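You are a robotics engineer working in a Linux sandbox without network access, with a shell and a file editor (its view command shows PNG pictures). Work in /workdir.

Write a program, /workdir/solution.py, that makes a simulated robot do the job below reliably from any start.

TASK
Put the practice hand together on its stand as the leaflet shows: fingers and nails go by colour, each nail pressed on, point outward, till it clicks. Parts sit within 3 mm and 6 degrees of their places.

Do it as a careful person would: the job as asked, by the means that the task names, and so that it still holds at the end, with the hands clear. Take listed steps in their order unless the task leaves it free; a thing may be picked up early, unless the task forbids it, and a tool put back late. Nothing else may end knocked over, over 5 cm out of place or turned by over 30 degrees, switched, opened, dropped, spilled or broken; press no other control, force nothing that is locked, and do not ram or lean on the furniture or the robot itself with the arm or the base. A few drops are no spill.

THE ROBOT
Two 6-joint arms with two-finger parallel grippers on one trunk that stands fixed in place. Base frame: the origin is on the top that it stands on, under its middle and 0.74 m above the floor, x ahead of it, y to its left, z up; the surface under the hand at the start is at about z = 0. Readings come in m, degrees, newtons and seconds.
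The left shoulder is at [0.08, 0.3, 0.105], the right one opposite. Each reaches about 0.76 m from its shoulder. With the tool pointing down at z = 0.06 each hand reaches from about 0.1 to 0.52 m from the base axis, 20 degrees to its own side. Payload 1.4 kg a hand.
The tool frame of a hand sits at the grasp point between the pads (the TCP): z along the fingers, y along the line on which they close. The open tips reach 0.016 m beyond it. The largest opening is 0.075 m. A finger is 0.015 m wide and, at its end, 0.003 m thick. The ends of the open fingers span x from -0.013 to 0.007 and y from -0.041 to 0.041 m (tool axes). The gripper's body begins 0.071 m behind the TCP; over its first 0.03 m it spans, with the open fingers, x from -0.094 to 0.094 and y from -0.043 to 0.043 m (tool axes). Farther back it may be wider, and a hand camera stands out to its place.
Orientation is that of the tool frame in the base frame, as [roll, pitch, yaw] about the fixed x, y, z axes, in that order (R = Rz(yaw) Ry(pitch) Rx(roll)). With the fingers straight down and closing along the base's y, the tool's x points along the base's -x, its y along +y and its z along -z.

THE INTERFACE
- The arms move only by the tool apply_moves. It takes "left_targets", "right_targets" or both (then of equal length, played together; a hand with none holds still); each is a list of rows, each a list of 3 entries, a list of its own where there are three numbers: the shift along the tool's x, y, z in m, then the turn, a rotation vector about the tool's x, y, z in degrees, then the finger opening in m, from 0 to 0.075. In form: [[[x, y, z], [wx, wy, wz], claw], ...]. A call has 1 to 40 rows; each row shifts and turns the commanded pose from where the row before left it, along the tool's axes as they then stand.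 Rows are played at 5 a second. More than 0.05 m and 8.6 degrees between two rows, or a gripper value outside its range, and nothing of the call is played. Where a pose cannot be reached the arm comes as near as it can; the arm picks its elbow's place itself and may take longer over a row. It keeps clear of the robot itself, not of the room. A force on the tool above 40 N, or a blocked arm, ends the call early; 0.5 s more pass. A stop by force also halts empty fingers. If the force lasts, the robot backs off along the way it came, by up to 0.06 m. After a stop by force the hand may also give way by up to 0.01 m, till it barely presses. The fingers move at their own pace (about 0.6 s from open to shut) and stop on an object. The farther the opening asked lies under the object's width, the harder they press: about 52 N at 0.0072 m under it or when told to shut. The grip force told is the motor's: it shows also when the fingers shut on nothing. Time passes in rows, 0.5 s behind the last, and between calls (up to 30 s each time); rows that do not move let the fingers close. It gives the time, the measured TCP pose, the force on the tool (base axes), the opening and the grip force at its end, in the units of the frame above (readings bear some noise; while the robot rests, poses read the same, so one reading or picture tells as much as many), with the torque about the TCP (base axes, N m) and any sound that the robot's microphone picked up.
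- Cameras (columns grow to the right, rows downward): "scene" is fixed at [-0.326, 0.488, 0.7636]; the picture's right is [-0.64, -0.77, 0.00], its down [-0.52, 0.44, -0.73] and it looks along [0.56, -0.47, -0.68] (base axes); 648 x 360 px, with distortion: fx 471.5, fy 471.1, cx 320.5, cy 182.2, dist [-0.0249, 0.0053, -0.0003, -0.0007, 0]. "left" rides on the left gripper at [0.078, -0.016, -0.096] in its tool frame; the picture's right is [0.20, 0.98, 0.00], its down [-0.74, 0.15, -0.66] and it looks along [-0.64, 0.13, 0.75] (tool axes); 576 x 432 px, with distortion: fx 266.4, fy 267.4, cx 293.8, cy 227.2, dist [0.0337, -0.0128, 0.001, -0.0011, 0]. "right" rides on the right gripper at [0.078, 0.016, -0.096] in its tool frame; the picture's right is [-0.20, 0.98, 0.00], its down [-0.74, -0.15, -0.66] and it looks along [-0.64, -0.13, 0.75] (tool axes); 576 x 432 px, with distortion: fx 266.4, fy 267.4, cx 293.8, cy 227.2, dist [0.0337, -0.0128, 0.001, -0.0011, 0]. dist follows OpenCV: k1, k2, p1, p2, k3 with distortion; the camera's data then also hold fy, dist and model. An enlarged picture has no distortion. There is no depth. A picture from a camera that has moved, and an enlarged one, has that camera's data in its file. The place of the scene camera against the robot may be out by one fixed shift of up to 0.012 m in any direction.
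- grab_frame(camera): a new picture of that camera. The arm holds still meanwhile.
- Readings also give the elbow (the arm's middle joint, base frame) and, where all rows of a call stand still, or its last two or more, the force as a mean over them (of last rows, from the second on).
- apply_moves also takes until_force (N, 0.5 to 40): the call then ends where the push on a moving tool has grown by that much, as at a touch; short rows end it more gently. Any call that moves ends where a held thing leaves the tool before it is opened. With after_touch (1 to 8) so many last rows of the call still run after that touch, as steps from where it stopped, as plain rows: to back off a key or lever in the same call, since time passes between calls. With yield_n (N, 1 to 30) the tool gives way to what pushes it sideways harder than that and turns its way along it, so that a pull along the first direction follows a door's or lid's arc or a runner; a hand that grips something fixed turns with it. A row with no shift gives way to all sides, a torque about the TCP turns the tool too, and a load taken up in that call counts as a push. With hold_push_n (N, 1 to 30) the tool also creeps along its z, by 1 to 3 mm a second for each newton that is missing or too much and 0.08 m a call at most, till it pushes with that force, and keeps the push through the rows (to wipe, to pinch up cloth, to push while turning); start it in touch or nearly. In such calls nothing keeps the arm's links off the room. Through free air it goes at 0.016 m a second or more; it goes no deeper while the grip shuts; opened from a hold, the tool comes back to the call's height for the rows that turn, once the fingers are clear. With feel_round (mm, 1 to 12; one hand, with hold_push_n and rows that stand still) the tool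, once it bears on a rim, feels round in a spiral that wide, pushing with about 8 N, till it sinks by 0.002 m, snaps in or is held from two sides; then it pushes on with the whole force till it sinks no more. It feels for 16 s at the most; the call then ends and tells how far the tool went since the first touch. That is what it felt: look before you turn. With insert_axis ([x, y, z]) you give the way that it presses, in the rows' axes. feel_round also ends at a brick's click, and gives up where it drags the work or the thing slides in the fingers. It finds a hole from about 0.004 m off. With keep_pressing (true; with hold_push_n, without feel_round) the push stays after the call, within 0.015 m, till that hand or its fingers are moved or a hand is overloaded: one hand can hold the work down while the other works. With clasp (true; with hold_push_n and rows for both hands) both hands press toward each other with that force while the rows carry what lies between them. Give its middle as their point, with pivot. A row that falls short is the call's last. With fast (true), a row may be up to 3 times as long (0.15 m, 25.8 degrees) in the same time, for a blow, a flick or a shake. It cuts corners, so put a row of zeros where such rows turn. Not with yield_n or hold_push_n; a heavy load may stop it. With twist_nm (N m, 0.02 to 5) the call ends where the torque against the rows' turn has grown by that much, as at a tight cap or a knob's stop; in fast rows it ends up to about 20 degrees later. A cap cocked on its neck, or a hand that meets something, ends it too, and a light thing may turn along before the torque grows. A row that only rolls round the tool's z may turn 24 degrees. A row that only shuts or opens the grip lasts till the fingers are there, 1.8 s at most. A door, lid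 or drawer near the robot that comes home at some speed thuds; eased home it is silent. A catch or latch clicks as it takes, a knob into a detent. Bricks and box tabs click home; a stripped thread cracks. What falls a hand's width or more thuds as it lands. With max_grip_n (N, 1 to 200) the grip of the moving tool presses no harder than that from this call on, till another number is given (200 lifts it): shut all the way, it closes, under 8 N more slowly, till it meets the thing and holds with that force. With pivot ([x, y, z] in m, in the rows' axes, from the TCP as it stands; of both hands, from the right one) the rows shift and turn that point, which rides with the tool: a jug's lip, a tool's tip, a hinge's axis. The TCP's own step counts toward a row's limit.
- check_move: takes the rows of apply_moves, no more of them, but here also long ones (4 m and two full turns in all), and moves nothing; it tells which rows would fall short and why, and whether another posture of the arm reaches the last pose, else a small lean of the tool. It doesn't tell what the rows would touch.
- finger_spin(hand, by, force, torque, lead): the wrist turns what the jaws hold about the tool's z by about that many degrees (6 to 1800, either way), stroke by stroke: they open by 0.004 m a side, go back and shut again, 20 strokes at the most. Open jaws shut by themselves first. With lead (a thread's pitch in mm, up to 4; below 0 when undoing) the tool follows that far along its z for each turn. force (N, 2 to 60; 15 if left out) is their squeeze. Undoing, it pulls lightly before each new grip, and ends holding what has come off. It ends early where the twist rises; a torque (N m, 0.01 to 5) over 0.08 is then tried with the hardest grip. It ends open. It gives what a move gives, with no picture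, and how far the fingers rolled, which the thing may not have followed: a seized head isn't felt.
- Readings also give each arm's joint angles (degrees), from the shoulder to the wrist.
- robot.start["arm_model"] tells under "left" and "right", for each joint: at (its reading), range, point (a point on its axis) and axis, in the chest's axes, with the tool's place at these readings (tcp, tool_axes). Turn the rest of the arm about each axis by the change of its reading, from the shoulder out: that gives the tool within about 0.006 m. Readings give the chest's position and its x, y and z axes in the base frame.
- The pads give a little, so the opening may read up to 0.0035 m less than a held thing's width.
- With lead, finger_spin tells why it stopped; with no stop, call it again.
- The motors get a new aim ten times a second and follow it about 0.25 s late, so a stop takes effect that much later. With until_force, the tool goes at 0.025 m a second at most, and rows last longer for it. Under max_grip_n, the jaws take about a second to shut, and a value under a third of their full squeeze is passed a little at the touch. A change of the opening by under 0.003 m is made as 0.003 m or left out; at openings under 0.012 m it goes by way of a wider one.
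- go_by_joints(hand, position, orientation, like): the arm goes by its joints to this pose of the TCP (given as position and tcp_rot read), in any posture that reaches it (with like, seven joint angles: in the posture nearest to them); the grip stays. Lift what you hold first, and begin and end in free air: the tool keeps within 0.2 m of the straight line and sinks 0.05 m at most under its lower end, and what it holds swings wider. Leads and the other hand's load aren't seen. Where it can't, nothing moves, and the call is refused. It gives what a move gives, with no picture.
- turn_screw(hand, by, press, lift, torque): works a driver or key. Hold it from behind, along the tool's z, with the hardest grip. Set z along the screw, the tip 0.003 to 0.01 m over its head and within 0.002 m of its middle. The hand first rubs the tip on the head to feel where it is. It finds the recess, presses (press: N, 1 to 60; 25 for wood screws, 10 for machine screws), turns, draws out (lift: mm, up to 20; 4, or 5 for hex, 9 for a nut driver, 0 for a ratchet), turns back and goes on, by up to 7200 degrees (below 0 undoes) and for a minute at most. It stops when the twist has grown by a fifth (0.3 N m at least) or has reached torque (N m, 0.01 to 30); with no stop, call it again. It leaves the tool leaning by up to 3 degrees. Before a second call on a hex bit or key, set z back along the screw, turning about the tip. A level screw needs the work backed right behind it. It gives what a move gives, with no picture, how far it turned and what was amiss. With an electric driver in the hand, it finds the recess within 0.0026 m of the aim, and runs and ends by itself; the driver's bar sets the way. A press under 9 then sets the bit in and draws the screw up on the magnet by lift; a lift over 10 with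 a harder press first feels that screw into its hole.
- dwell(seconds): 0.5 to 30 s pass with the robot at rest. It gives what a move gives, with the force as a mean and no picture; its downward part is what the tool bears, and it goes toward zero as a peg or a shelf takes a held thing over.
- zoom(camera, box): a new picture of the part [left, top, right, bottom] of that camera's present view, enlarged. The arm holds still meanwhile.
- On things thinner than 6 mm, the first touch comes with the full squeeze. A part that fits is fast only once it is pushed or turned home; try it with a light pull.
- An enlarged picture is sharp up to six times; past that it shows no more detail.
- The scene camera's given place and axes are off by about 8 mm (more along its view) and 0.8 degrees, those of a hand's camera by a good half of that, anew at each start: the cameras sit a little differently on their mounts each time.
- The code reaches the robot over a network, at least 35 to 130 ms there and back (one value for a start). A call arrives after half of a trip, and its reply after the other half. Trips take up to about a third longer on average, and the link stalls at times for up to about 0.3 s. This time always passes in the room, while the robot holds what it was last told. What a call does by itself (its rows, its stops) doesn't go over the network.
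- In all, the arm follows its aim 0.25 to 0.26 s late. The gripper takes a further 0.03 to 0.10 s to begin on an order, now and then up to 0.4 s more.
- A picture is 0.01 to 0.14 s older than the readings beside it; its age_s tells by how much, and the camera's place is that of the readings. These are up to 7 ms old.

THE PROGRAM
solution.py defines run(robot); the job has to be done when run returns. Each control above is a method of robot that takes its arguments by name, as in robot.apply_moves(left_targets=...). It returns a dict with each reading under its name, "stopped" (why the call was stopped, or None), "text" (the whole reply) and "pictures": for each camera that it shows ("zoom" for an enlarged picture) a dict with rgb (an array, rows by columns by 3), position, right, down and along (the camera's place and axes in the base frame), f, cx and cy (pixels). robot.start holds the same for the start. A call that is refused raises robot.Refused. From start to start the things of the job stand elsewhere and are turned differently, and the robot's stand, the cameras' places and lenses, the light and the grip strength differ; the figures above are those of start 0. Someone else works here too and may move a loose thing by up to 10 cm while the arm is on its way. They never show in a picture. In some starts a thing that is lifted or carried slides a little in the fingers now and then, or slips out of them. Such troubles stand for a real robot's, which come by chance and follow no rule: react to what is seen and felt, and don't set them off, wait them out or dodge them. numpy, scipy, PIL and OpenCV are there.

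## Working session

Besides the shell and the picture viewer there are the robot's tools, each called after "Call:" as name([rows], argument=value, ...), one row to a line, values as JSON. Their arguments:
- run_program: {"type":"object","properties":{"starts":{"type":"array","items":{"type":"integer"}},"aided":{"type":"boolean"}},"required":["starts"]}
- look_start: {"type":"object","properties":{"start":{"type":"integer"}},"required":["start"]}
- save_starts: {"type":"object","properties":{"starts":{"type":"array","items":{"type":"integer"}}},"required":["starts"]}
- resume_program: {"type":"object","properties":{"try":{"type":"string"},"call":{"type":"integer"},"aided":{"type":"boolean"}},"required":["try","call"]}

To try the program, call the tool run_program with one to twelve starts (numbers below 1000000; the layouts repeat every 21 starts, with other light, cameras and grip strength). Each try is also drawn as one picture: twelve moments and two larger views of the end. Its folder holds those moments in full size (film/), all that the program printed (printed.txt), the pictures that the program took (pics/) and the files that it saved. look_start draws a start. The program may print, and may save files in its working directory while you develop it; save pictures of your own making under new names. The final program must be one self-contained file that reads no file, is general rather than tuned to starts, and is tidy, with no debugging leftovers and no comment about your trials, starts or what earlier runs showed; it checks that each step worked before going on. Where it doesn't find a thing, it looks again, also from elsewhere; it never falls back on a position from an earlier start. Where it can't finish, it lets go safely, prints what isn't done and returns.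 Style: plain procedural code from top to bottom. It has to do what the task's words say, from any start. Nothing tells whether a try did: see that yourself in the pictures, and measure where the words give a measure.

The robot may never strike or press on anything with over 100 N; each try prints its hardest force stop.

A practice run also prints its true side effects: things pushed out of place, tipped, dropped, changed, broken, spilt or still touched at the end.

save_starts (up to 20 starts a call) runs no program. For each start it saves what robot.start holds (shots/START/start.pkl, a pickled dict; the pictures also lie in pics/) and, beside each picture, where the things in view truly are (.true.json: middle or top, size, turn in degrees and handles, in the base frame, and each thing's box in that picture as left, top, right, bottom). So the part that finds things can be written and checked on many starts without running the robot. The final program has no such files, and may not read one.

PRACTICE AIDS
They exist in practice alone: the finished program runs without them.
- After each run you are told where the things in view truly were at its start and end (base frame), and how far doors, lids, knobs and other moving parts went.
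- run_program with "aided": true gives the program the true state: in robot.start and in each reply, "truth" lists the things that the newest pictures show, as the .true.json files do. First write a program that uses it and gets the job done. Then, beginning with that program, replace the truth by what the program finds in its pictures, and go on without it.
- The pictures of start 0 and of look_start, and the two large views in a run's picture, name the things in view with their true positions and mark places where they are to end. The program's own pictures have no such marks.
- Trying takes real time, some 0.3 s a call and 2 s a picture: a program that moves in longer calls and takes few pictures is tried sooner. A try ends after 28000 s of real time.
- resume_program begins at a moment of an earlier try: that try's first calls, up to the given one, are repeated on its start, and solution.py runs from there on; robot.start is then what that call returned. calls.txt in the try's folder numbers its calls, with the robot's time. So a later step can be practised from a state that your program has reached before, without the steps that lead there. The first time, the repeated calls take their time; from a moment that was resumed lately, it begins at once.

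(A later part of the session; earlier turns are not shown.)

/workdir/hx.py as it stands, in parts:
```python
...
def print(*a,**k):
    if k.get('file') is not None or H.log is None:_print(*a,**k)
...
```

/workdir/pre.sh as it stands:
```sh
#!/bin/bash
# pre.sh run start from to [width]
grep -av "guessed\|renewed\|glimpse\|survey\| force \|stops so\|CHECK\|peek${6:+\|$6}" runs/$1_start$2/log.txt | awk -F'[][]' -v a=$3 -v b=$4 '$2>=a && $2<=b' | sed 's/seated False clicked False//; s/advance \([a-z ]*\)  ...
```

View /workdir/v/a.png

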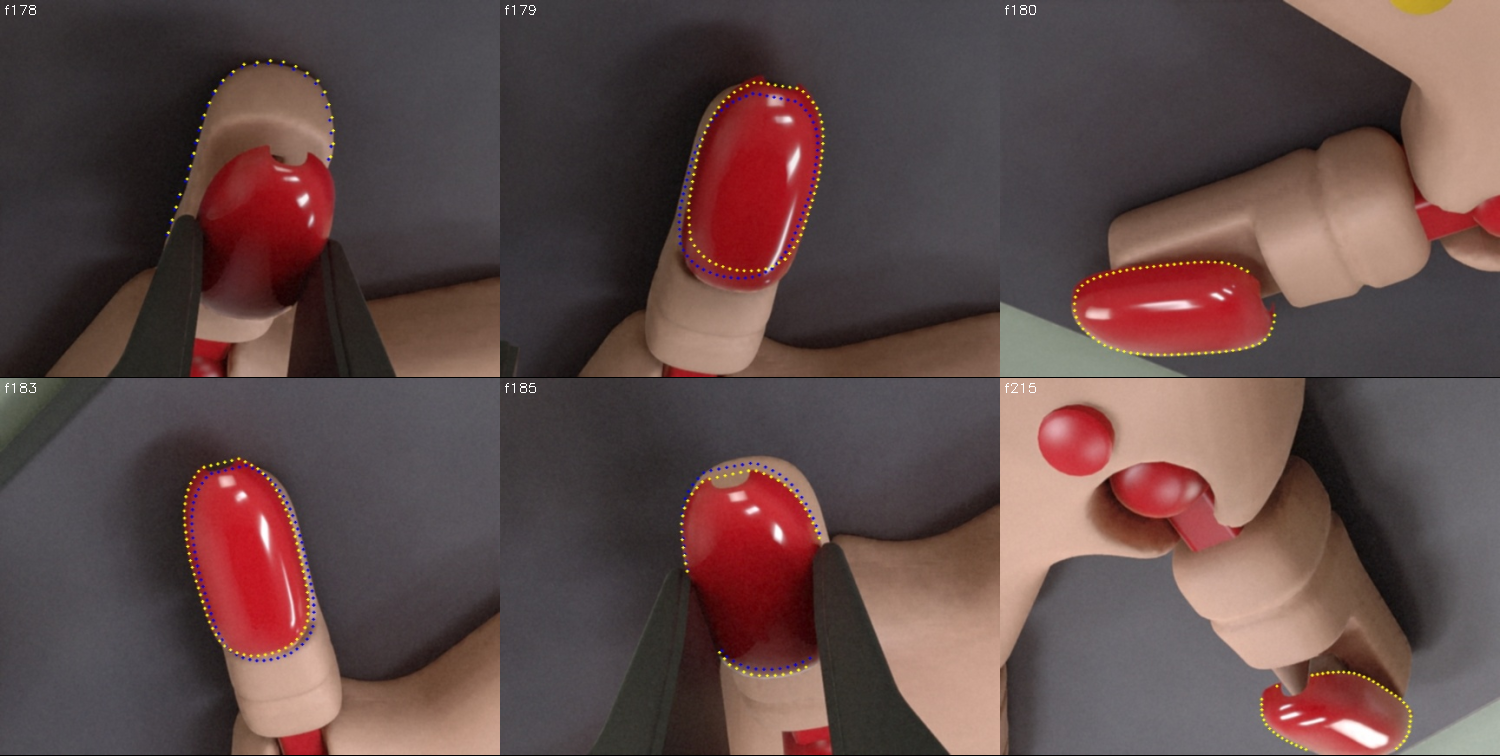

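```bash
cd /workdir && for x in "1033 2465 2486" "1035 1235 1300" "1036 1945 1980" "1041 620 642"; do set -- $x; echo "== $1"; awk -F'[][]' -v a=$2 -v b=$3 '$2>=a && $2<=b' runs/057_start$1/log.txt | grep -av "guessed\|peek\|glimpse" | sed 's/  */ /g; s/\(\.[0-9][0-9]\)[0-9]*/\1/g' | cut -c1-170; done
```

```text
== 1033
[2466] fit 419 left blue nail m1.00 n62 s0.8 [ 0.7 -0.3 -0.1 0.9 -0.3 0.5]
[2466] review blue nail [ 0.1 0.3 4.1 -0.2 1.3 0.6] TRUE off [ 0.5 -0.1 4.8 1. ] tilt 1
[2466] advance blue nail [-0. 0.3 3.2 0.1 0.8 0.6] seated True clicked False T [540. 106. 26.] yaw -8 tilt 1
[2466] press_home left [ -0.7 -2. 21.8 90.2 -8. -178.5]
[2468] fit 420 left blue nail m1.00 n49 s1.4 [-0.2 0.2 0.3 -0. 0.5 0.3]
[2469] fit 421 left blue nail m1.00 n53 s1.1 [0.2 0.2 0.2 0. 0.3 0.2]
[2475] force 2 [-0.3 0.2 -0.8]
[2476] force 5 [-0.6 0.4 -1.5]
[2477] force 10 [-0.2 0.9 -2.5]
[2478] force 15 [-0.3 1.1 -3.6]
[2479] force 20 [-0.9 1.4 -5.2]
[2480] force 24 [-2. 1.9 -8.8]
[2481] force 28 [ -2.8 2.3 -13.7]
[2482] STOPPED stopped in row 2 (left hand): the force on the tool passed its limit at 100 N (the readings are from after the stop); the commanded pose is now the measure
[2482] TEXT stops so far: 1, the hardest at 100 N
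[2482] SETBACK the left arm stopped short
[2484] TEXT stops so far: 1, the hardest at 100 N
[2485] TEXT stops so far: 1, the hardest at 100 N
[2485] advance blue nail [-0.1 0.4 3.5 -0.2 0.8 0.4] seated True clicked False T [531. 107. 25.] yaw -1 tilt 7
[2485] press_home left [ -1.8 -4.2 21.8 -89.7 12. 178.5]
[2485] END GAP left [-8.1 19. ]
[2486] TEXT stops so far: 1, the hardest at 100 N
[2486] renewed left [0.07, -0.27, 0.63, -0.49, -0.11, 0.09]
== 1035
[1235] force 5.0 [-0.5 -0.1 -0.6]
[1236] force 10 [-0.9 -0.1 -2.2]
[1238] step 10 False [ 0.3 -0.3 4.3 0.3 0.7 0.2] TRUE off [ 0.3 -0.9 5.8 0. ] tilt 2
[1239] force 6.25 [-0.6 -0. -1. ]
[1240] force 12.5 [-0.9 0.6 -2.9]
[1242] step 12.5 False [ 0.6 -0.1 2.9 0.3 0.7 0.3] TRUE off [ 0.3 -0.9 4.8 0. ] tilt 2
[1242] pressed 0 0 False [ 0.6 -0.1 2.9 0.3 0.7 0.3] TRUE off [ 0.3 -0.9 4.8 0. ] tilt 2
[1245] fit 215 left green nail m0.94 n68 s1.4 [-0.8 0.8 -2.3 -0.4 1.2 -0.3]
[1245] review green nail [ 0.8 -0.3 3.8 -0.1 1.7 -0.1] TRUE off [0.5 0.1 4.8 0. ] tilt 2
[1245] advance green nail [ 0.3 -0.2 3.2 -0.2 1.1 -0.1] seated True clicked False T [484. 39. 26.] yaw 8 tilt 2
[1245] press_home left [ -2.8 -4.2 21.6 -89.6 16. 178.4]
[1246] fit 216 left green nail m0.94 n68 s0.7 [-0.2 -0.4 -0.2 -0.1 0.2 -0.1]
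[1248] fit 217 left green nail m0.94 n68 s0.4 [ 0.2 -0. -0.1 -0.1 0.2 -0. ]
[1256] force 2 [-0.1 0. -0.5]
[1258] force 5 [ 0.3 -0.3 -1.6]
[1258] force 10 [ 0.6 -0.1 -2.6]
[1260] force 15 [ 0.4 0.5 -4.3]
[1260] force 20 [ 0.2 0.5 -5.1]
[1262] force 24 [-0.2 0.9 -6.1]
[1262] force 28 [-1.1 1.9 -9. ]
[1264] STOPPED stopped in row 2 (left hand): the force on the tool passed its limit at 51 N (the readings are from after the stop); the commanded pose is now the measured
[1264] TEXT stops so far: 1, the hardest at 51 N
[1264] SETBACK the left arm stopped short
[1264] TEXT stops so far: 1, the hardest at 51 N
[1266] TEXT stops so far: 1, the hardest at 51 N
[1266] advance green nail [ 0.3 -0.4 3. -0.2 0.3 -0.1] seated True clicked False T [479. 37. 24.] yaw 12 tilt 5
[1266] press_home right [ -4.9 -2. 21. 90.7 -24. -178.4]
[1267] TEXT stops so far: 1, the hardest at 51 N
[1267] renewed left [-0.05, -0.27, 0.8, -0.49, 0.06, -0.06]
[1273] TEXT stops so far: 1, the hardest at 51 N
[1274] TEXT stops so far: 1, the hardest at 51 N
[1274] renewed right [-0.12, 0.07, -0.25, 0.16, -0.28, -0.2]
[1279] TEXT stops so far: 1, the hardest at 51 N
[1279] fit 218 right green nail m0.18 n12 s3.1 [-3. 1.6 -0.7 0.2 0.7 0.4]
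[1279] fit 219 right green nail m0.94 n61 s3.0 [-7.8 -0.9 -0.9 -0.2 1.7 4.5]
[1280] TEXT stops so far: 1, the hardest at 51 N
[1280] fit 220 right green nail m0.94 n60 s0.8 [ 0.1 -0.1 -0.4 -0.2 0.5 0.3]
[1282] TEXT stops so far: 1, the hardest at 51 N
[1283] TEXT stops so far: 1, the hardest at 51 N
[1283] TEXT stops so far: 1, the hardest at 51 N
[1284] TEXT stops so far: 1, the hardest at 51 N
[1285] TEXT stops so far: 1, the hardest at 51 N
[1286] TEXT stops so far: 1, the hardest at 51 N
[1288] TEXT stops so far: 1, the hardest at 51 N
[1288] force 2 [-1.5 -0.7 -1.6]
[1288] TEXT stops so far: 1, the hardest at 51 N
[1288] force 5 [-1.8 -0.6 -3.4]
[1290] TEXT stops so far: 1, the hardest at 51 N
[1290] force 10 [-2.4 -0.7 -5.5]
[1290] TEXT stops so far: 1, the hardest at 51 N
[1290] force 15 [-3.2 -1.5 -7.1]
[1292] TEXT heard: snap
[1292] TEXT stops so far: 1, the hardest at 51 N
[1292] force 20 [ -4.7 -2.7 -10.7]
[1293] TEXT stops so far: 1, the hardest at 51 N
[1294] TEXT stops so far: 1, the hardest at 51 N
[1295] TEXT stops so far: 1, the hardest at 51 N
[1296] TEXT stops so far: 1, the hardest at 51 N
[1296] fit 221 right green nail m0.93 n57 s1.7 [ 0. -0.8 -2.9 -1.9 -2.4 -0.6]
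[1296] review green nail [-6.6 -1.2 -0.3 -2.2 0.2 3.9] TRUE off [ 1.1 -0.6 -0.2 -0. ] tilt 1
[1296] advance green nail [-6.6 -1.2 -0.3 -2.2 0.2 3.9] seated False clicked True T [479. 37. 21.] yaw 12 tilt 1
[1296] pick left [ -2.4 -0.6 16.7 -90. 8. 162. ] cost 1.7
== 1036
[1946] step 10 False [-2. -0.7 2.7 0.1 0.2 -0.4] TRUE off [ 0.5 -0.5 4.8 -1. ] tilt 1
[1946] pressed 0 0 False [-2. -0.7 2.7 0.1 0.2 -0.4] TRUE off [ 0.5 -0.5 4.8 -1. ] tilt 1
[1950] fit 300 right blue nail m0.98 n54 s0.5 [ 0.2 0. 1. 0.2 -0.1 0.2]
[1950] review blue nail [-1.7 -0.7 4.1 0.3 0.1 -0.1] TRUE off [ 0.5 -0.5 4.8 -1. ] tilt 1
[1950] advance blue nail [-0.6 0.1 3.5 0.4 -0.3 -0.1] seated True clicked False T [518. 33. 26.] yaw -15 tilt 1
[1950] press_home left [ -2.8 -4.2 21.6 -89.6 16. 178.4]
[1961] fit 301 left blue nail m0.94 n68 s4.2 [-4.6 1.9 -1.5 0.2 0.6 -0.2]
[1962] fit 302 left blue nail m0.94 n68 s0.5 [ 0. 0.1 0.4 -0. -0.1 -0.1]
[1969] force 2 [-1.3 -0.7 0.4]
[1970] force 5 [-1.1 -0.6 -1.4]
[1971] force 10 [-0.9 -0.9 -3. ]
[1972] force 15 [-1.5 -0.6 -4.1]
[1973] force 20 [-2. -0.5 -6. ]
[1974] force 24 [-3.4 0.8 -9.1]
[1975] STOPPED stopped in row 2 (left hand): the force on the tool passed its limit at 42 N (the readings are from after the stop); the commanded pose is now the measured
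[1975] TEXT stops so far: 1, the hardest at 42 N
[1975] SETBACK the left arm stopped short
[1976] TEXT stops so far: 1, the hardest at 42 N
[1977] TEXT stops so far: 1, the hardest at 42 N
[1977] advance blue nail [-1.4 0.3 3.2 -0.1 0.1 -0.3] seated True clicked False T [508. 35. 24.] yaw -7 tilt 4
[1977] press_home left [ -2.8 -4.2 21.6 -89.6 16. 178.4]
[1978] TEXT stops so far: 1, the hardest at 42 N
[1978] renewed left [0.0, -0.07, 0.05, -0.1, 0.04, 0.0]
[1980] TEXT stops so far: 1, the hardest at 42 N
[1980] fit 303 left blue nail m0.03 n2 s0.5 [ 0.3 0.2 0. 0. -0. 0. ]
[1980] fit 304 left blue nail m0.94 n68 s4.4 [-11.3 1.4 -0.4 -0.8 -0.2 6.8]
== 1041
[628] fit 113 right blue finger m1.00 n90 s1.1 [-1.4 -0.1 0.1 -0.1 0.1 -0.2]
[629] fit 114 right blue finger m1.00 n93 s0.5 [ 0. -0.1 -0.1 -0. 0. -0. ]
[637] STOPPED stopped in row 2 (right hand): the force on the tool passed its limit at 40 N (the readings are from after the stop); the commanded pose is now the measured
[637] TEXT stops so far: 1, the hardest at 40 N
[637] SETBACK the right arm stopped short
[638] TEXT stops so far: 1, the hardest at 40 N
[640] TEXT stops so far: 1, the hardest at 40 N
[640] advance blue finger [ 183.1 -158.6 -12.8 0.3 -0.2 110. ] seated False clicked False T [ 49. -148. 8.] yaw -4 tilt 0
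[640] pinch right merit 1.5 opening 29 [ 0.5 56.1 19.6 81.7 1.5 -177.4] [[ 0. 54.6 10.2]]
```

```bash
cd /workdir && cat > q15.py <<'EOF'
import sys,glob,re
import numpy as np
def vec(s):return np.array([float(x) for x in s.split()])
for d in sorted(glob.glob('runs/%s_start*'%sys.argv[1])):
    L=open(d+'/log.txt',errors='ignore').read().split('\n');cur=None;mode=None;out=[]
    for l in L:
        m=re.match(r'\[(\d+)\] +(.*)',l)
        if not m:continue
        t,s=int(m[1]),m[2]
        if s.startswith('before'):
            v=re.findall(r'\[([^\]]*)\]',s);cur='%d b(%.1f %.1f)'%(t,*vec(v[1])[:2]);mode='in';out.append(cur)
        elif s.startswith('step') and out:
            v=re.findall(r'\[([^\]]*)\]',s);out[-1]+=' %s:%.0f/%s%s'%(s.split()[1],vec(v[1])[2]-.8,s.split()[-1],'*' if 'True' in s else '')
        elif s.startswith('press_home'):
            v=vec(re.findall(r'\[([^\]]*)\]',s)[0]);mode='ph';ph=[]
            if not out or len(out[-1])>150:out.append(str(t))
            out[-1]+=' | %s l%.0f t%.0f'%(s.split()[1][0],v[4],(v[5]+360)%360-180)
        elif s.startswith('force') and mode=='ph':
            v=vec(re.findall(r'\[([^\]]*)\]',s)[0]);last=(s.split()[1],v)
        elif s.startswith('STOPPED') and mode=='ph':out[-1]+=' STOP';mode=None
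        elif s.startswith('review') and 'nail' in s and mode=='ph':
            v=re.findall(r'\[([^\]]*)\]',s);out[-1]+=' F%s (%.0f %.0f %.0f) -> z%.0f t%s'%(last[0],*last[1],vec(v[1])[2]-.8,s.split()[-1]);mode=None
    print(d[-4:]);print('\n'.join('  '+o[:210] for o in out[:9]))
EOF
python3 q15.py 057
```

```text
1030
  566 b(-0.8 -1.0) 7:6/0 10:6/0 12.5:6/0 15:6/0 18:6/0 22:6/0
  600 b(0.5 -0.6) 7:6/0 10:5/1 12.5:4/1 15:4/1 18:1/1 | r l0 t-2 F20 (-0 -1 -6) -> z-1 t1
  949 b(-0.3 -0.0) 7:5/2 10:5/2 12.5:4/2 15:4/2 | r l4 t-2 F20 (-2 -2 -10) -> z-1 t1
  1113 b(0.0 0.8) 7:6/1 10:5/2 12.5:5/2 15:3/2 | r l8 t-2 F28 (-6 -4 -17) -> z-1 t0
  1207 b(-0.1 0.5) 7:5/1 10:4/1 12.5:2/1 | l l-12 t2 F15 (-2 3 -6) -> z0 t0
  1378 b(-0.7 0.3)
  1395 b(0.3 1.7) 7:6/0 10:6/1 12.5:7/1 15:6/2 18:6/2 22:7/3
  1479 b(1.1 1.2) 7:7/0 10:6/0 12.5:7/1 15:6/1 18:6/1 22:6/1
  1517 b(-0.2 1.7) 7:6/0 10:6/0 12.5:6/1 15:6/1 18:6/1 22:6/2
1031
  877 b(-0.4 -0.5) 7:5/0 10:5/1 12.5:3/1 | r l0 t2 F20 (-3 -0 -7) -> z0 t1
  1012 b(1.3 -1.3) 7:6/2 10:6/1 12.5:9/1 15:8/1 18:6/1 22:8/1
  1054 b(-0.6 -0.7) 7:6/2 10:6/3 12.5:6/3 15:6/3 18:2/7 | l l8 t-2 F15 (-2 -0 -8) -> z0 t2
  1160 b(0.4 0.8) 7:5/3 10:5/3 12.5:5/3 15:3/3 | l l8 t-2 F24 (-3 0 -10) -> z-1 t1
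  1471 b(2.1 -0.9) 7:7/0 10:4/1 12.5:3/1 | l l-8 t2 F15 (-2 3 -6) -> z0 t0
  1600 b(-1.2 1.4) 7:8/1 10:6/2 12.5:2/2 | l l20 t-2 F10 (-3 1 -4) -> z1 t3
1033
  924 b(0.2 -1.1) 7:6/2 10:7/2 12.5:6/2 15:6/3 18:1/17
  2211 b(0.3 -1.0) 7:5/3 10:5/3 12.5:4/3 15:1/3 | l l8 t-2 F20 (-2 -1 -5) -> z0 t0
  2315 b(-0.3 -0.9) 7:5/1 10:4/0 12.5:3/1 | l l8 t-2 F15 (-2 -0 -7) -> z0 t0
  2447 b(0.5 -0.1) 7:5/1 10:5/1 12.5:5/1 15:4/1 | l l-8 t2 STOP | l l12 t-2 F28 (-6 2 -12) -> z-1 t0
  3802 b(-0.3 -0.1) 7:5/1 10:5/1 12.5:5/1 15:4/1 18:4/2 22:4/2 | l l20 t-2 F24 (-7 2 -13) -> z-1 t0
1034
  645 b(-0.1 0.3) 7:5/3 10:4/3 12.5:3/3 15:3/3 | l l0 t2 F20 (-1 2 -5) -> z-1 t1
  782 b(-0.6 1.2) 7:6/1 10:5/1 12.5:5/1 15:2/1 | l l0 t2 F20 (1 1 -5) -> z0 t1
  901 b(0.0 -0.2) 7:5/1 10:5/2 12.5:4/2 15:3/1 | l l0 t2 F20 (1 0 -5) -> z0 t0
  1051 b(0.6 0.1)
  1060 b(-0.7 -1.2) 7:5/1 10:4/1 12.5:3/1 | l l0 t2 F20 (1 -0 -5) -> z0 t0
  1173 b(0.3 1.4)
  1186 b(-0.5 -0.2) 7:5/2 10:4/2 12.5:3/3 | r l4 t2 F20 (-1 -1 -7) -> z0 t5
1035
  856 b(-1.0 -3.4)
  872 b(1.3 -0.6) 7:5/3 10:5/3 12.5:4/3 | r l0 t-2 F15 (-0 -2 -8) -> z0 t1
  990 b(-0.6 1.2)
  1053 b(-0.1 0.0) 7:5/3 10:5/3 12.5:6/4 15:4/4 18:0/4*
  1185 b(2.0 1.1) 7:6/2 10:6/2 12.5:6/2 15:6/2 18:6/1 22:6/1
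  1230 b(0.3 -0.9) 7:5/2 10:5/2 12.5:4/2 | l l16 t-2 STOP | r l-24 t2 F20 (-5 -3 -11) -> z-1 t1
  2389 b(0.1 -0.7) 7:6/2 10:3/2 | l l20 t-2 F15 (-3 1 -6) -> z-1 t0
  2531 b(-0.4 2.8)
  2547 b(-0.2 1.4) 7:6/1 10:6/1 12.5:7/1 15:6/0 18:3/1 22:2/1 | l l24 t-2 F15 (-4 2 -7) -> z0 t1 | l l16 t-2 F35 (-5 3 -13) -> z-1 t0 | l l16 t-2 | r l-24 t2 F35 (-7 -2 -19) -> z-1 t0
1036
  898 b(-0.1 -0.7) 7:5/1 10:5/1 12.5:4/1 15:3/0 | r l0 t-2 F15 (-1 -3 -6) -> z1 t5
  985 b(-0.8 -1.8) 7:6/1 10:6/1 12.5:6/1 15:6/1 18:6/1 22:6/1
  1022 b(-1.6 -2.3)
  1032 b(1.1 -1.3) 7:6/1 10:6/1 12.5:6/1 15:6/1 18:6/1 22:6/1
  1067 b(-0.2 -1.8) 7:6/0 10:6/0 12.5:6/0 15:6/1 18:6/1 22:6/1
  1134 b(-0.6 -1.4) 7:6/2 10:5/3 12.5:3/3 | r l4 t-2 F15 (-4 -4 -8) -> z0 t1
  1232 b(-0.6 -0.2) 7:5/1 10:5/1 12.5:5/1 15:3/0 | l l12 t-2 F20 (-3 -0 -9) -> z-1 t0
  1356 b(8.1 -0.3) 7:6/1 10:7/1 12.5:6/1 15:9/0 18:8/0 22:6/0
  1938 b(-0.1 -0.5) 7:5/1 10:4/1 | l l16 t-2 STOP | l l16 t-2 F15 (-3 1 -6) -> z-1 t0
1038
  629 b(0.3 -0.9) 7:6/2 10:5/3 12.5:5/4 15:3/4 | l l0 t-2 F20 (2 1 -6) -> z0 t1
  756 b(-1.1 -1.4) 7:6/2 10:6/2 12.5:6/2 15:6/2 18:6/2 22:6/3
  897 b(0.5 -0.1) 7:6/3 10:5/3 12.5:4/3 | l l8 t-2 F20 (1 -2 -6) -> z0 t0
  1005 b(-0.7 -0.3) 7:5/2 10:5/2 12.5:5/2 15:3/2 | l l0 t-2 F20 (1 -0 -6) -> z0 t1
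  1150 b(-0.6 -1.7) 7:6/2 10:5/2 12.5:5/2 15:3/2 | l l0 t-2 F24 (0 -2 -7) -> z-1 t0
  1249 b(0.1 -1.1) 7:5/1 10:5/0 12.5:3/0 | l l0 t2 F20 (-2 2 -7) -> z-1 t0
1040
  618 b(-0.7 -0.6) 7:5/1 10:5/1 12.5:4/1 15:3/1 | l l0 t-2 F20 (-1 1 -6) -> z0 t0
  715 b(-0.2 -1.9) 7:6/3 10:6/3 12.5:6/3 15:6/3 18:6/4 22:1/8 | l l0 t2 F15 (-1 -2 -1) -> z1 t6
  821 b(0.0 0.8) 7:5/2 10:4/2 12.5:4/2 | l l0 t-2 F20 (1 -0 -4) -> z0 t1
  982 b(-1.0 -2.5)
  992 b(0.4 -1.4) 7:6/2 10:6/2 12.5:6/2 15:6/2 18:6/3 22:5/5
  1022 b(-1.0 -1.6) 7:6/1 10:6/1 12.5:6/1 15:6/2 18:5/4 22:0/6*
  1090 b(-0.6 1.2) 7:6/4 10:5/4 12.5:4/4 | l l0 t-2 F20 (-0 -1 -4) -> z0 t0
1041
  806 b(0.5 0.4) 7:5/0 10:5/0 12.5:4/0 15:2/1 | l l0 t2 F15 (-0 1 -3) -> z0 t1
  938 b(0.2 0.2) 7:5/1 10:5/1 12.5:7/1 15:4/2 | r l0 t2 F28 (2 -3 -13) -> z-1 t0
  1044 b(0.5 -1.9) 7:7/3 10:7/3 12.5:7/3 15:7/2 18:6/2 22:2/3 | r l0 t2 F20 (1 -1 -5) -> z0 t0
  1162 b(-0.4 -1.6) 7:5/1 10:5/1 12.5:3/1 15:1/1*
  1227 b(0.2 -1.2) 7:6/1 10:6/1 12.5:6/1 15:5/2 18:2/2 | r l0 t2 F20 (0 -1 -4) -> z0 t0
1042
  678 b(0.6 -0.6) 7:5/2 10:5/2 12.5:5/2 15:4/2 18:2/2 | r l0 t2 F20 (-1 -1 -6) -> z-1 t1
  892 b(-0.9 -1.8) 7:6/1 10:6/1 12.5:6/1 15:6/1 18:6/1 22:6/2
  926 b(-0.6 -1.4) 7:6/1 10:6/1 12.5:6/1 15:6/2 18:6/2 22:6/2
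  962 b(-0.7 -2.3) 7:6/1 10:6/1 12.5:6/1 15:6/1 18:6/2 22:6/2
  997 b(-0.4 -0.5) 7:5/1 10:5/1 12.5:5/1 15:5/2 18:1/2*
  1118 b(-0.1 -1.7) 7:6/1 10:6/1 12.5:6/1 15:6/1 18:6/0 22:6/1
  1201 b(-1.4 -1.0) 7:5/10 10:5/10 12.5:5/11 15:4/11 18:4/11 22:3/11 | r l4 t-2 F24 (0 1 -5) -> z-1 t1
  1304 b(0.8 -2.1) 7:6/1 10:6/1 12.5:6/1 15:6/1 18:6/0 22:6/0
  1342 b(1.4 -2.1) 7:6/1 10:6/0 12.5:6/0 15:6/0 18:6/0 22:6/1
1043
  850 b(0.3 0.7) 7:5/1 10:5/1 12.5:4/1 | r l4 t-2 F20 (-0 -1 -7) -> z0 t0
  961 b(0.5 -1.3) 7:6/1 10:6/1 12.5:6/1 15:5/3 18:3/3 | r l8 t-2 F20 (-4 -2 -8) -> z0 t1
  1305 b(-0.0 -1.1) 7:6/2 10:6/2 12.5:6/2 15:5/3 18:2/3 | l l12 t-2 F20 (-1 0 -6) -> z0 t2
  1395 b(-0.2 -0.9) 7:6/1 10:4/1 12.5:4/1 15:3/1 | l l-12 t2 F20 (-4 3 -9) -> z-1 t1
  1490 b(-0.4 0.4) 7:5/1 10:4/1 12.5:4/1 15:0/1*
1049
  479 b(0.4 -2.4) 7:6/1 10:7/1 12.5:6/2 15:6/2 18:6/2 22:6/2
  560 b(0.3 -0.7) 7:5/3 10:5/4 12.5:5/4 15:4/4 18:2/4 | r l0 t-2 F20 (1 2 -5) -> z0 t0
  692 b(-0.2 -1.8) 7:6/2 10:6/3 12.5:5/5 15:5/9 18:1/9 | l l0 t2 F15 (-0 -0 -3) -> z0 t3
  876 b(0.0 -0.1) 7:5/1 10:5/1 12.5:5/1 15:3/1 | r l0 t-2 F20 (0 -1 -4) -> z0 t0
  975 b(0.3 0.5) 7:5/0 10:5/0 12.5:3/0 | l l0 t-2 F15 (1 -0 -4) -> z0 t2
  1071 b(0.1 0.1) 7:6/1 10:5/1 12.5:4/1 | l l0 t-2 F15 (0 -1 -5) -> z0 t0
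```

```bash
cd /workdir && ./pre.sh 057 1036 1273 1480 140 "stops so" | head -60; echo ...; ./pre.sh 057 1036 1977 2200 140 "stops so" | head -60
```

```text
[1273] fit 203 green nail m0.94 n68 s1.0
[1273] review green nail [0.3 -0. 0.1 0.1 -0.1 -0.2] TRUE off [0.4 -0.2 -0.2 1.] tilt 0
[1273] advance green nail [0. -0. 0.1 0.1 -0. -0.] seated True clicked True T [476. 46. 21.] yaw 3 tilt 0
[1273] DONE green nail TRUE off [0.4 -0.2 -0.2 1.] tilt 0
[1283] examine blue nail True 3.23 lead 0.43 [239.8 -6.3 4.9 26.7 -24. -0.2] T [238. -5. 6.] yaw 26 tilt 24
[1283] adv T [238. -5. 6.] yaw 26 tilt 24
[1283] pick right [-2.4 -5.8 16.7 90. -8. 153.] cost 1.3
[1299] fit 205 blue nail m0.93 n67 s2.3
[1300] fit 206 blue nail m0.93 n67 s0.6
[1306] shut 13.89 T [236. -6. 6.] yaw 26 tilt 25
[1307] fit 207 blue nail m0.87 n41 s1.4
[1307] deliver [-0.4 -6. 16.2 92.4 -1.3 152.8] seat 1.1 rest 2.2 [287. 1. -24. -0.]
[1311] fit 208 blue finger m0.00 n0 s0.0
[1311] fit 209 blue finger m1.00 n76 s4.5
[1311] END GAP right [39.6 -14.9]
[1312] SETBACK the right arm cannot reach
[1314] adv T [520. 38. 52.] yaw -11 tilt 2
[1314] deliver [-0.4 -5.8 16.1 92.4 -1.3 152.7] seat 3.5 rest 3.8 [335. 21. -24. -0.]
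[1318] fit 210 blue nail m0.78 n39 s1.4
[1325] fit 211 blue nail m0.90 n65 s0.8
[1325] review blue nail [-192.4 -59.1 -17.9 -25.1 -0. 0.5] TRUE off [-173.3 -57.2 -15.2 1.] tilt 24
[1325] adv T [336. 23. 6.] yaw -14 tilt 24
[1325] pick right [-2.4 -5.8 16.7 90. -8. 153.] cost 2.2
[1328] fit 212 blue nail m0.93 n67 s0.6
[1329] fit 213 blue nail m0.93 n67 s0.5
[1334] shut 13.89 T [336. 23. 6.] yaw -14 tilt 24
[1335] fit 214 blue nail m0.84 n43 s0.7
[1335] deliver [-2.2 -5.6 16.8 90.7 -7.8 152.9] seat 1.8 rest 3.4 [313. 31. -24. -0.]
[1338] fit 215 blue finger m1.00 n74 s1.1
[1341] fit 216 blue nail m0.84 n42 s0.1
[1341] fit 217 blue finger m0.15 n10 s1.8
[1349] fit 218 blue finger m0.15 n6 s0.0
[1356] before [-0.5 -0.5 5. -0.4 0.3 0.4] TRUE off [8.1 -0.3 7.8 2.] tilt 1
[1360] step 7 False [-0.8 -1.4 4.8 -0.5 0.4 0.3] TRUE off [8.4 -1.3 6.8 2.] tilt 1
[1364] step 10 False [-1.3 -2.1 4.6 -0.6 0.4 0.3] TRUE off [7.4 -1.6 7.8 1.] tilt 1
[1368] step 12.5 False [-1.9 -3.3 4.1 -0.6 0.3 0.3] TRUE off [7.7 -2.5 6.8 1.] tilt 1
[1373] step 15 False [-3.1 -3.3 6.8 -0.3 -0.1 0.4] TRUE off [7.9 -3.5 9.8 1.] tilt 0
[1377] step 18 False [-4.4 -5.1 4.8 -0.3 -0.1 0.5] TRUE off [6.3 -5. 8.8 2.] tilt 0
[1382] step 22 False [-7. -5. 3. -0.1 -0.2 0.7] TRUE off [6.3 -5. 6.8 2.] tilt 0
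[1382] pressed 0 0 False [-7. -5. 3. -0.1 -0.2 0.7] TRUE off [6.3 -5. 6.8 2.] tilt 0
[1385] fit 219 blue nail m0.91 n60 s0.7
[1385] review blue nail [-6.3 -4.5 4.6 -1.4 -0.1 1.2] TRUE off [6.3 -5. 6.8 2.] tilt 0
[1385] adv T [523. 27. 28.] yaw -13 tilt 0
[1385] pick right [-2.4 -5.8 16.7 90. -8. 153.] cost 3.1
[1388] fit 220 blue nail m0.11 n8 s1.1
[1388] fit 221 blue nail m0.94 n68 s2.8
[1389] fit 222 blue nail m0.92 n66 s4.0
[1394] SETBACK something is in the way of the right hand
[1396] adv T [543. 22. 18.] yaw 165 tilt 170
[1396] pick left [-4.3 -1.4 14.6 90. -16. 180.] cost 3.9
[1407] fit 223 blue nail m0.40 n29 s6.1
[1407] fit 224 blue nail m0.54 n32 s3.0
[1407] SETBACK the blue nail is not where it was
[1416] examine blue nail True 2.20 lead 0.33 [545.3 23.3 18.9 -12.7 0.4 170.9] T [543. 22. 18.] yaw 165 tilt 170
[1416] fit 226 stand m0.92 n122 s3.8
[1416] fit 227 blue finger m0.25 n17 s3.8
[1416] fit 228 purple finger m0.14 n9 s2.9
[1416] adv T [543. 22. 18.] yaw 165 tilt 170
[1416] pinch right merit -1.4 opening 32 [-0.2 4.2 -9.4 -71.5 -7.5 -24.6] [[0. 7.4 -0.4]]
[1438] fit 229 blue nail m0.24 n10 s5.5
...
[1977] advance blue nail [-1.4 0.3 3.2 -0.1 0.1 -0.3] seated True clicked False T [508. 35. 24.] yaw -7 tilt 4
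[1977] press_home left [-2.8 -4.2 21.6 -89.6 16. 178.4]
[1980] fit 303 blue nail m0.03 n2 s0.5
[1980] fit 304 blue nail m0.94 n68 s4.4
[1981] fit 305 blue nail m0.94 n68 s2.7
[1991] TEXT heard: snap
[1996] fit 306 blue nail m0.94 n68 s1.1
[1996] review blue nail [-12.2 -0.8 -0.2 -1.3 0.2 7.5] TRUE off [-0.3 -0.4 -0.2 -0.] tilt 0
[1996] advance blue nail [-12.2 -0.8 -0.2 -1.3 0.2 7.5] seated False clicked True T [508. 35. 21.] yaw -7 tilt 0
[1996] pick left [-2.4 0.8 16.7 -90. 8. 153.] cost 2.0
[1999] fit 307 blue nail m0.94 n68 s1.7
[2000] fit 308 blue nail m0.94 n68 s0.9
[2010] shut 13.70 T [509. 35. 22.] yaw -8 tilt 2
[2011] fit 309 blue nail m0.89 n50 s1.5
[2011] deliver [-2. 1. 17.2 -90.7 6.7 147.8] seat 1.6 rest 5.4 [537. 107. 0. 0.]
[2013] DESYNC left [1.5 5.9 -21.9 2.9 1. 0.3] at [-26.9 54. 39.7 74.6 25.4 76.6]
[2014] SETBACK the left arm was held up
[2016] DESYNC left [-4.2 2.7 -24.6 1.9 2.9 0.1] at [-27.3 53.9 38.8 75.1 24.8 76.6]
[2016] SETBACK the left arm was held up
[2018] DESYNC left [-5. 0.6 -23.5 1.7 3. -0.1] at [-27.5 53.8 37.6 75.9 24.5 76.5]
[2019] SETBACK the left arm was held up
[2020] DESYNC left [-4.3 1.3 -23.6 1.5 2.9 -0.] at [-27.5 53.4 37.4 76. 24.3 76.6]
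[2021] SETBACK the left arm was held up
[2023] DESYNC left [-4.5 0.3 -22.2 1.3 2.9 -0.2] at [-27.6 53.3 36.3 76.7 24.5 76.7]
[2024] SETBACK the left arm was held up
[2024] adv T [509. 28. 67.] yaw -13 tilt 21
[2024] deliver [-2. 1. 17.2 -90.7 6.7 147.8] seat 2.3 rest 5.5 [513. 109. 0. 0.]
[2027] fit 310 blue finger m0.00 n0 s0.0
[2027] fit 311 blue finger m0.08 n6 s5.2
[2027] SETBACK the blue finger is not where it was
[2029] examine blue finger False 0.01 lead 0.01 [497.9 -35.4 13. 6.4 8. -13.] T [505. -14. 85.] yaw -22 tilt 39
[2029] slot True 0.39 1 2
[2036] examine blue finger False 0.08 lead 0.08 [498.5 -40.1 12.4 7.3 2.8 -12.2] T [453. 13. 83.] yaw 125 tilt 48
[2036] slot True 0.57 2 2
[2039] examine blue finger False 0.02 lead 0.02 [500.1 -33.1 14.8 10.9 16.6 -10.] T [536. -15. 71.] yaw 165 tilt 61
[2039] slot False 0.82 0 2
[2048] examine blue finger False 0.08 lead 0.08 [504.4 -36. 11.7 -22.1 -6.7 -0.8] T [546. 32. 91.] yaw -23 tilt 24
[2048] slot True 1.04 1 2
[2052] examine palm False 0.10 lead 0.09 [520.3 -103.6 -0.9 -91.1 -2.1 -8.7] T [468. -80. 40.] yaw 68 tilt 2
[2061] examine palm False 0.05 lead 0.03 [514.3 -90.7 11.6 -98.7 -5. 4.7] T [468. -80. 40.] yaw 68 tilt 2
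[2071] examine palm False 0.04 lead 0.01 [527.2 -110.1 12.5 -50.2 0.7 -7.3] T [468. -80. 40.] yaw 68 tilt 2
[2077] examine palm False 0.07 lead 0.01 [486.6 -97.3 10.4 2.2 3.5 3.8] T [468. -79. 40.] yaw 68 tilt 2
[2082] examine stand True 0.79 lead 0.35 [479.7 -52.5 -0.1 -0. 0.2 -0.1] T [480. -54. 15.] yaw -1 tilt 0
[2085] examine palm False -0.00 lead 0.02 [525. -103.4 3.6 -58.7 7.9 15.8] T [468. -79. 40.] yaw 68 tilt 2
[2088] examine palm False 0.13 lead 0.12 [405. -75.2 -0.1 150.4 -6.5 2.8] T [468. -79. 40.] yaw 68 tilt 2
[2097] examine palm False 0.15 lead 0.11 [416. -59.9 14.1 151.8 -8. 2.8] T [468. -79. 40.] yaw 68 tilt 2
[2107] examine palm False 0.15 lead 0.06 [418.1 -61. 12.4 146.8 -7.9 9.3] T [473. -78. 40.] yaw 62 tilt 1
[2116] examine palm True 0.47 lead 0.43 [477.7 -73. 24.4 61.8 0.9 0.8] T [473. -78. 40.] yaw 62 tilt 1
[2116] fit 327 stand m0.96 n78 s1.5
[2116] fit 328 red finger m0.12 n4 s0.1
[2116] fit 329 yellow finger m0.03 n3 s1.1
[2116] fit 330 green finger m0.00 n0 s0.0
[2116] fit 331 blue finger m0.12 n7 s5.5
[2116] fit 332 purple finger m0.04 n2 s3.9
[2116] fit 333 purple nail m0.17 n12 s2.9
[2119] examine blue finger False 0.07 lead 0.07 [432.8 -32.6 29.1 46. 9.2 2.9] T [348. -48. 95.] yaw -6 tilt 37
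[2119] slot True 0.29 2 2
[2123] examine blue finger False 0.03 lead 0.03 [434.7 -33.9 28.6 45. 6.5 1.2] T [414. -51. 139.] yaw -53 tilt 31
[2123] slot False 1.00 0 2
[2132] examine blue finger False -0.22 lead -0.22 [430.2 -7.6 43.4 0.2 43.2 24.5] T [376. 12. 94.] yaw 147 tilt 21
```

```bash
cd /workdir && R=runs/057_start1036; python3 mont.py v/a.png 3 500 $R/f208.jpg $R/f209.jpg $R/f215.jpg $R/f216.jpg $R/f217.jpg $R/f218.jpg; grep -a "fit 20[5-9]\|fit 21[0-9]" $R/log.txt | sed 's/  */ /g'; cat src/40_filter.py src/30_arm.py
```

```text
[1299] fit 205 right blue nail m0.93 n67 s2.3 [-2.9 0.5 -0.2 0.4 0.4 -0.2]
[1300] fit 206 right blue nail m0.93 n67 s0.6 [ 0.1 0.3 0.2 0. -0.2 0.1]
[1307] fit 207 right blue nail m0.87 n41 s1.4 [ 0.2 0.2 0.6 3. -6.5 0.6]
[1311] fit 208 right blue finger m0.00 n0 s0.0 [0. 0. 0. 0. 0. 0.]
[1311] fit 209 right blue finger m1.00 n76 s4.5 [17.1 -5.2 2.2 0.8 -0.3 -0.4]
[1318] fit 210 right blue nail m0.78 n39 s1.4 [-0.2 -0.7 0.2 -3.8 1. 0.3]
[1325] fit 211 right blue nail m0.90 n65 s0.8 [-0.8 -0.4 -0. -0.3 1.5 1.2]
[1328] fit 212 right blue nail m0.93 n67 s0.6 [-0.3 0.4 0. 0.1 0.1 -0. ]
[1329] fit 213 right blue nail m0.93 n67 s0.5 [-0.2 0.1 -0. 0. -0. 0. ]
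[1335] fit 214 right blue nail m0.84 n43 s0.7 [ 0. 0.7 0.5 -0.3 -0.6 -0.3]
[1338] fit 215 right blue finger m1.00 n74 s1.1 [ 0.5 -0.4 0.7 0. -0.3 -0.3]
[1341] fit 216 right blue nail m0.84 n42 s0.1 [0. 0.1 0. 0.1 0. 0. ]
[1341] fit 217 right blue finger m0.15 n10 s1.8 [ 1.3 -0.1 0.4 0.1 -0.2 -0. ]
[1349] fit 218 right blue finger m0.15 n6 s0.0 [-0. 0. -0. -0. 0. 0.]
[1385] fit 219 right blue nail m0.91 n60 s0.7 [-0.7 -0.4 0.4 -1.4 0.8 0.5]

# ---------------------------------------------------------------- what is known, and how well

def claim_slots(job, spreads):
    """Make room in the filter for more unknowns."""
    first = len(job.covariance)
    job.covariance = np.pad(job.covariance, (0, len(spreads)))
    slots = np.arange(first, first + len(spreads))
    job.covariance[slots, slots] = np.square(spreads)
    return slots


def new_body(job, name, kind, form=None, colour=None):
    """Something with a pose: in the base frame, or in the tool frame while a hand has it."""
    body = Record(name=name, kind=kind, shape=form, colour=colour, pose=None, hand=None, seen=False, likeness=0.0,
                  seated=False, clicked=False, nudges=0, parent=None, seat=None, slots=claim_slots(job, np.zeros(6)))
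    job.bodies.append(body)
    return body


def spread(x, y, z, about_x, about_y, about_z):
    """Standard deviations of a pose, given in mm and degrees."""
    return np.array([x * MM, y * MM, z * MM, about_x * DEG, about_y * DEG, about_z * DEG])


def certainty(*deviations):
    """The information matrix for standard deviations of a pose in mm and degrees."""
    return np.diag(spread(*deviations) ** -2)


def assume(job, body, pose, spreads, hand=None):
    """Forget what was known of a body's pose and begin anew from a guess."""
    body.pose, body.hand = pose, hand
    job.covariance[body.slots, :] = job.covariance[:, body.slots] = 0
    job.covariance[body.slots, body.slots] = np.square(spreads)


def loosen(job, body, spreads, about=None):
    """Allow that a body has shifted, and turned about its origin or about a point in its outer frame."""
    changes = np.diag(spreads)
    if about is not None:
        changes[:, :3] += np.cross(changes[:, 3:], body.pose[:3, 3] - about)
    job.covariance[np.ix_(body.slots, body.slots)] += changes.T @ changes


def place_of(body, changes=None):
    """A body's pose in the base frame, if need be for each row of changes to the unknowns."""
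    pose = body.pose if changes is None else nudged(body.pose, changes[..., body.slots])
    if body.hand is None:
        return pose
    errors = None if changes is None else body.hand.errors + changes[..., body.hand.slots]
    return tool_pose(body.hand, errors) @ pose


def slopes_of(job, pose_for):
    """A pose that depends on the unknowns, and its slopes by them (6 x unknowns)."""
    poses = pose_for(np.vstack([np.zeros(len(job.covariance)), 1e-6 * np.eye(len(job.covariance))]))
    return poses[0], step_between(poses[0], poses[1:]).T / 1e-6


def rebase(job, body, pose_for, spreads, hand=None):
    """Give a body a pose that follows from other unknowns, keeping the ties between them."""
    pose, slopes = slopes_of(job, pose_for)
    ties = slopes @ job.covariance
    job.covariance[body.slots, :] = ties
    job.covariance[:, body.slots] = ties.T
    job.covariance[np.ix_(body.slots, body.slots)] = ties @ slopes.T + np.diag(np.square(spreads))
    body.pose, body.hand = pose, hand


def attach(job, body, arm, spreads):
    rebase(job, body, lambda changes: inverse(place_of(arm.jaws, changes)) @ place_of(body, changes), spreads, arm)
    arm.load = body


def detach(job, arm, spreads):
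    body, arm.load = arm.load, None
    body.seen = False
    if body.kind == "palm":
        body.shape = palm_shape()
    rebase(job, body, lambda changes: place_of(body, changes), spreads)


def sighting(job, camera, body):
    """A body's expected pose before a camera, with its slopes and covariance."""
    pose, slopes = slopes_of(job, lambda changes: inverse(place_of(camera, changes)) @ place_of(body, changes))
    return pose, slopes, slopes @ job.covariance @ slopes.T + 1e-12 * np.eye(6)


def apply_changes(job, changes):
    for arm in job.arms:
        arm.errors = arm.errors + changes[arm.slots]
    for body in job.bodies:
        if body.pose is not None:
            body.pose = nudged(body.pose, changes[body.slots])


def learn(job, camera, body, seen, information):
    """Take in a body's pose before a camera, known with this information matrix."""
    total = np.zeros(len(job.covariance))
    for _ in range(3):
        expected, slopes, prior = sighting(job, camera, body)
        gain = job.covariance @ slopes.T @ np.linalg.solve(np.eye(6) + information @ prior, information)
        changes = gain @ (step_between(expected, seen) + slopes @ total) - total
        apply_changes(job, changes)
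        total += changes
    job.covariance -= gain @ slopes @ job.covariance
    job.covariance = (job.covariance + job.covariance.T) / 2


def note_joints(job, arm, path):
    """Follow an arm along read joint angles; what was learnt of its slack fades as it moves."""
    path = np.vstack([arm.q, path])
    for turns in np.diff(path, axis=0):
        arm.play = np.clip(arm.play - turns / (0.15 * DEG), -1, 1)
    moved = np.maximum(np.abs(path - arm.q).max(0) - 0.06 * DEG, 0)
    kept = np.exp(-moved / (4 * DEG) - moved.sum() / (60 * DEG))
    slots = arm.slots[6:12]
    arm.errors[6:12] *= kept
    job.covariance[slots, :] *= kept[:, None]
    job.covariance[:, slots] *= kept
    job.covariance[slots, slots] += (1 - kept ** 2) * SLACK_SPREAD ** 2
    job.covariance[arm.slots[:6], arm.slots[:6]] += (0.015 * DEG) ** 2 * moved.sum()
    arm.q = path[-1]


# ---------------------------------------------------------------- arm model

UPPER_ARM = 0.264
FOREARM = (0.245, 0.06)
WRIST = 0.074
SHOULDER_OUT = 0.02
SHOULDER_HEIGHT = 0.105
FLANGE = spin(Y, np.pi / 2) @ shift(0.044, 0, 0.1663)
JOINT_LOW = np.array([-140, -22, 29, -84, -82, -114]) * DEG
JOINT_HIGH = np.array([140, 105, 142, 84, 82, 114]) * DEG
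JOINT_RESERVE = 3 * DEG
LOOKOUT = np.array([0, -10, 70, 80, 0, 0]) * DEG
PERCH = np.array([0, -10, 48, 80, 0, 0]) * DEG
DOWN = spin(Y, np.pi)
LINK_RADIUS = 0.05
STIFFNESS = np.array([80, 80, 80, 10, 10, 10])
MASSES = (1.47, 0.98, 0.47, 0.40, 0.5)
# By joint: its give per N m of load, the play that the load takes up, the play that it trails by,
# how far its aim usually leads it, the band round that in which friction holds it, and the spread
# of its fixed and of its passing error.
GIVE = np.array([0, 0.05, 0, 0.37, 0.38, 0]) * DEG
LOADED_PLAY = np.array([0, 0, 0, 0.1, 0.12, 0]) * DEG
TRAILING_PLAY = np.array([0.17, 0.03, 0.02, 0.02, 0.05, 0.03]) * DEG
USUAL_LEAD = np.array([0, -0.1, -0.3, 0.2, 0, 0]) * DEG
FRICTION_BAND = np.array([0.2, 0.55, 0.35, 0.3, 0.37, 0.29]) * DEG
BIAS_SPREAD = np.array([0.7, 0.8, 0.9, 2.5, 1.8, 2.5]) * DEG
SLACK_SPREAD = np.array([0.06, 0.04, 0.05, 0.1, 0.1, 0.2]) * DEG
USUAL_FOOTING = np.array([0, 0, -1.2 * MM, 0, -0.74 * DEG, 0])
FOOTING_SPREAD = np.array([15 * MM, 2.5 * MM, 3 * MM, 0.4 * DEG, 0.4 * DEG, 0])


def links(base, q):
    """The frames of shoulder, elbow, wrist, neck and tool at joint angles q (... x 6)."""
    q = np.moveaxis(np.asarray(q), -1, 0)
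    shoulder = base @ spin(Z, q[0]) @ shift(SHOULDER_OUT) @ spin(Y, q[1])
    elbow = shoulder @ shift(z=UPPER_ARM) @ spin(Y, q[2] - np.pi / 2)
    wrist = elbow @ shift(FOREARM[0], 0, FOREARM[1]) @ spin(Y, q[3])
    neck = wrist @ shift(WRIST) @ spin(Z, -q[4])
    return shoulder, elbow, wrist, neck, neck @ spin(X, q[5]) @ FLANGE


def joints_for(base, tool):
    """Joint angles that put the tool at a pose, or at each of many; NaN where it is too far."""
    neck = inverse(base) @ tool @ inverse(FLANGE)
    out = neck[..., :3, 3]
    swing = np.arctan2(out[..., Y], out[..., X])
    axes = spin(Z, -swing) @ neck
    pitch = np.arctan2(-axes[..., 2, 0], axes[..., 0, 0])
    pitch = np.where(pitch < -np.pi / 2, pitch + 2 * np.pi, pitch)
    radius = length(out[..., :2]) - SHOULDER_OUT - WRIST * np.cos(pitch)
    height = out[..., Z] + WRIST * np.sin(pitch)
    forearm = np.hypot(*FOREARM)
    cosine = (radius ** 2 + height ** 2 - UPPER_ARM ** 2 - forearm ** 2) / (2 * UPPER_ARM * forearm)
    bend = np.where(np.abs(cosine) < 1, np.arccos(np.clip(cosine, -1, 1)), np.nan)
    lean = np.arctan2(radius, height) - np.arctan2(forearm * np.sin(bend), UPPER_ARM + forearm * np.cos(bend))
    elbow = bend + np.arctan2(FOREARM[1], FOREARM[0])
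    return np.stack([swing, lean, elbow, pitch + np.pi / 2 - lean - elbow,
                     np.arcsin(np.clip(-axes[..., 1, 0], -1, 1)),
                     np.arctan2(-axes[..., 1, 2], axes[..., 1, 1])], -1)


def joint_room(q):
    """How far the tightest joint is from its limit; below zero beyond it."""
    return np.nan_to_num(np.minimum(q - JOINT_LOW, JOINT_HIGH - q).min(-1), nan=-1.0)


def droop(base, q):
    """How far each joint gives under the arm's own weight."""
    shoulder, elbow, wrist, neck, tool = links(base, q)
    places = [pose[..., :3, 3] for pose in (shoulder, elbow, wrist, neck)]
    middles = [(places[0] + places[1]) / 2, (places[1] + places[2]) / 2, 0.2 * places[2] + 0.8 * places[3],
               places[3] + 0.01 * tool[..., :3, Z], places[3] + 0.08 * tool[..., :3, Z]]
    axes = [shoulder[..., :3, Y]] * 3 + [-neck[..., :3, Z]]
    torques = np.zeros(np.shape(q))
    for joint, (place, axis) in enumerate(zip(places, axes)):
        lever = sum(mass * (middle - place) for mass, middle in zip(MASSES[joint:], middles[joint:]))
        torques[..., joint + 1] = (np.cross(lever, (0, 0, -9.81)) * axis).sum(-1)
    return GIVE * torques + LOADED_PLAY * np.tanh(torques / 0.05)


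def joint_errors(arm, q, errors):
    """True minus read joint angles. An arm's errors are six biases, six slacks and a nudge of its base."""
    return errors[..., :6] + errors[..., 6:12] + droop(arm.base, q) + TRAILING_PLAY * arm.play


def true_links(arm, q, errors=None):
    """Where an arm's links truly are when its joints read q."""
    errors = arm.errors if errors is None else errors
    return links(nudged(arm.base, errors[..., 12:]), q + joint_errors(arm, q, errors))


def tool_pose(arm, errors=None):
    return true_links(arm, arm.q, errors)[-1]


def readings_for(arm, tool):
    """What the joints have to read for the tool truly to be at a pose."""
    q = joints_for(nudged(arm.base, arm.errors[12:]), tool)
    return q - joint_errors(arm, q, arm.errors)
```

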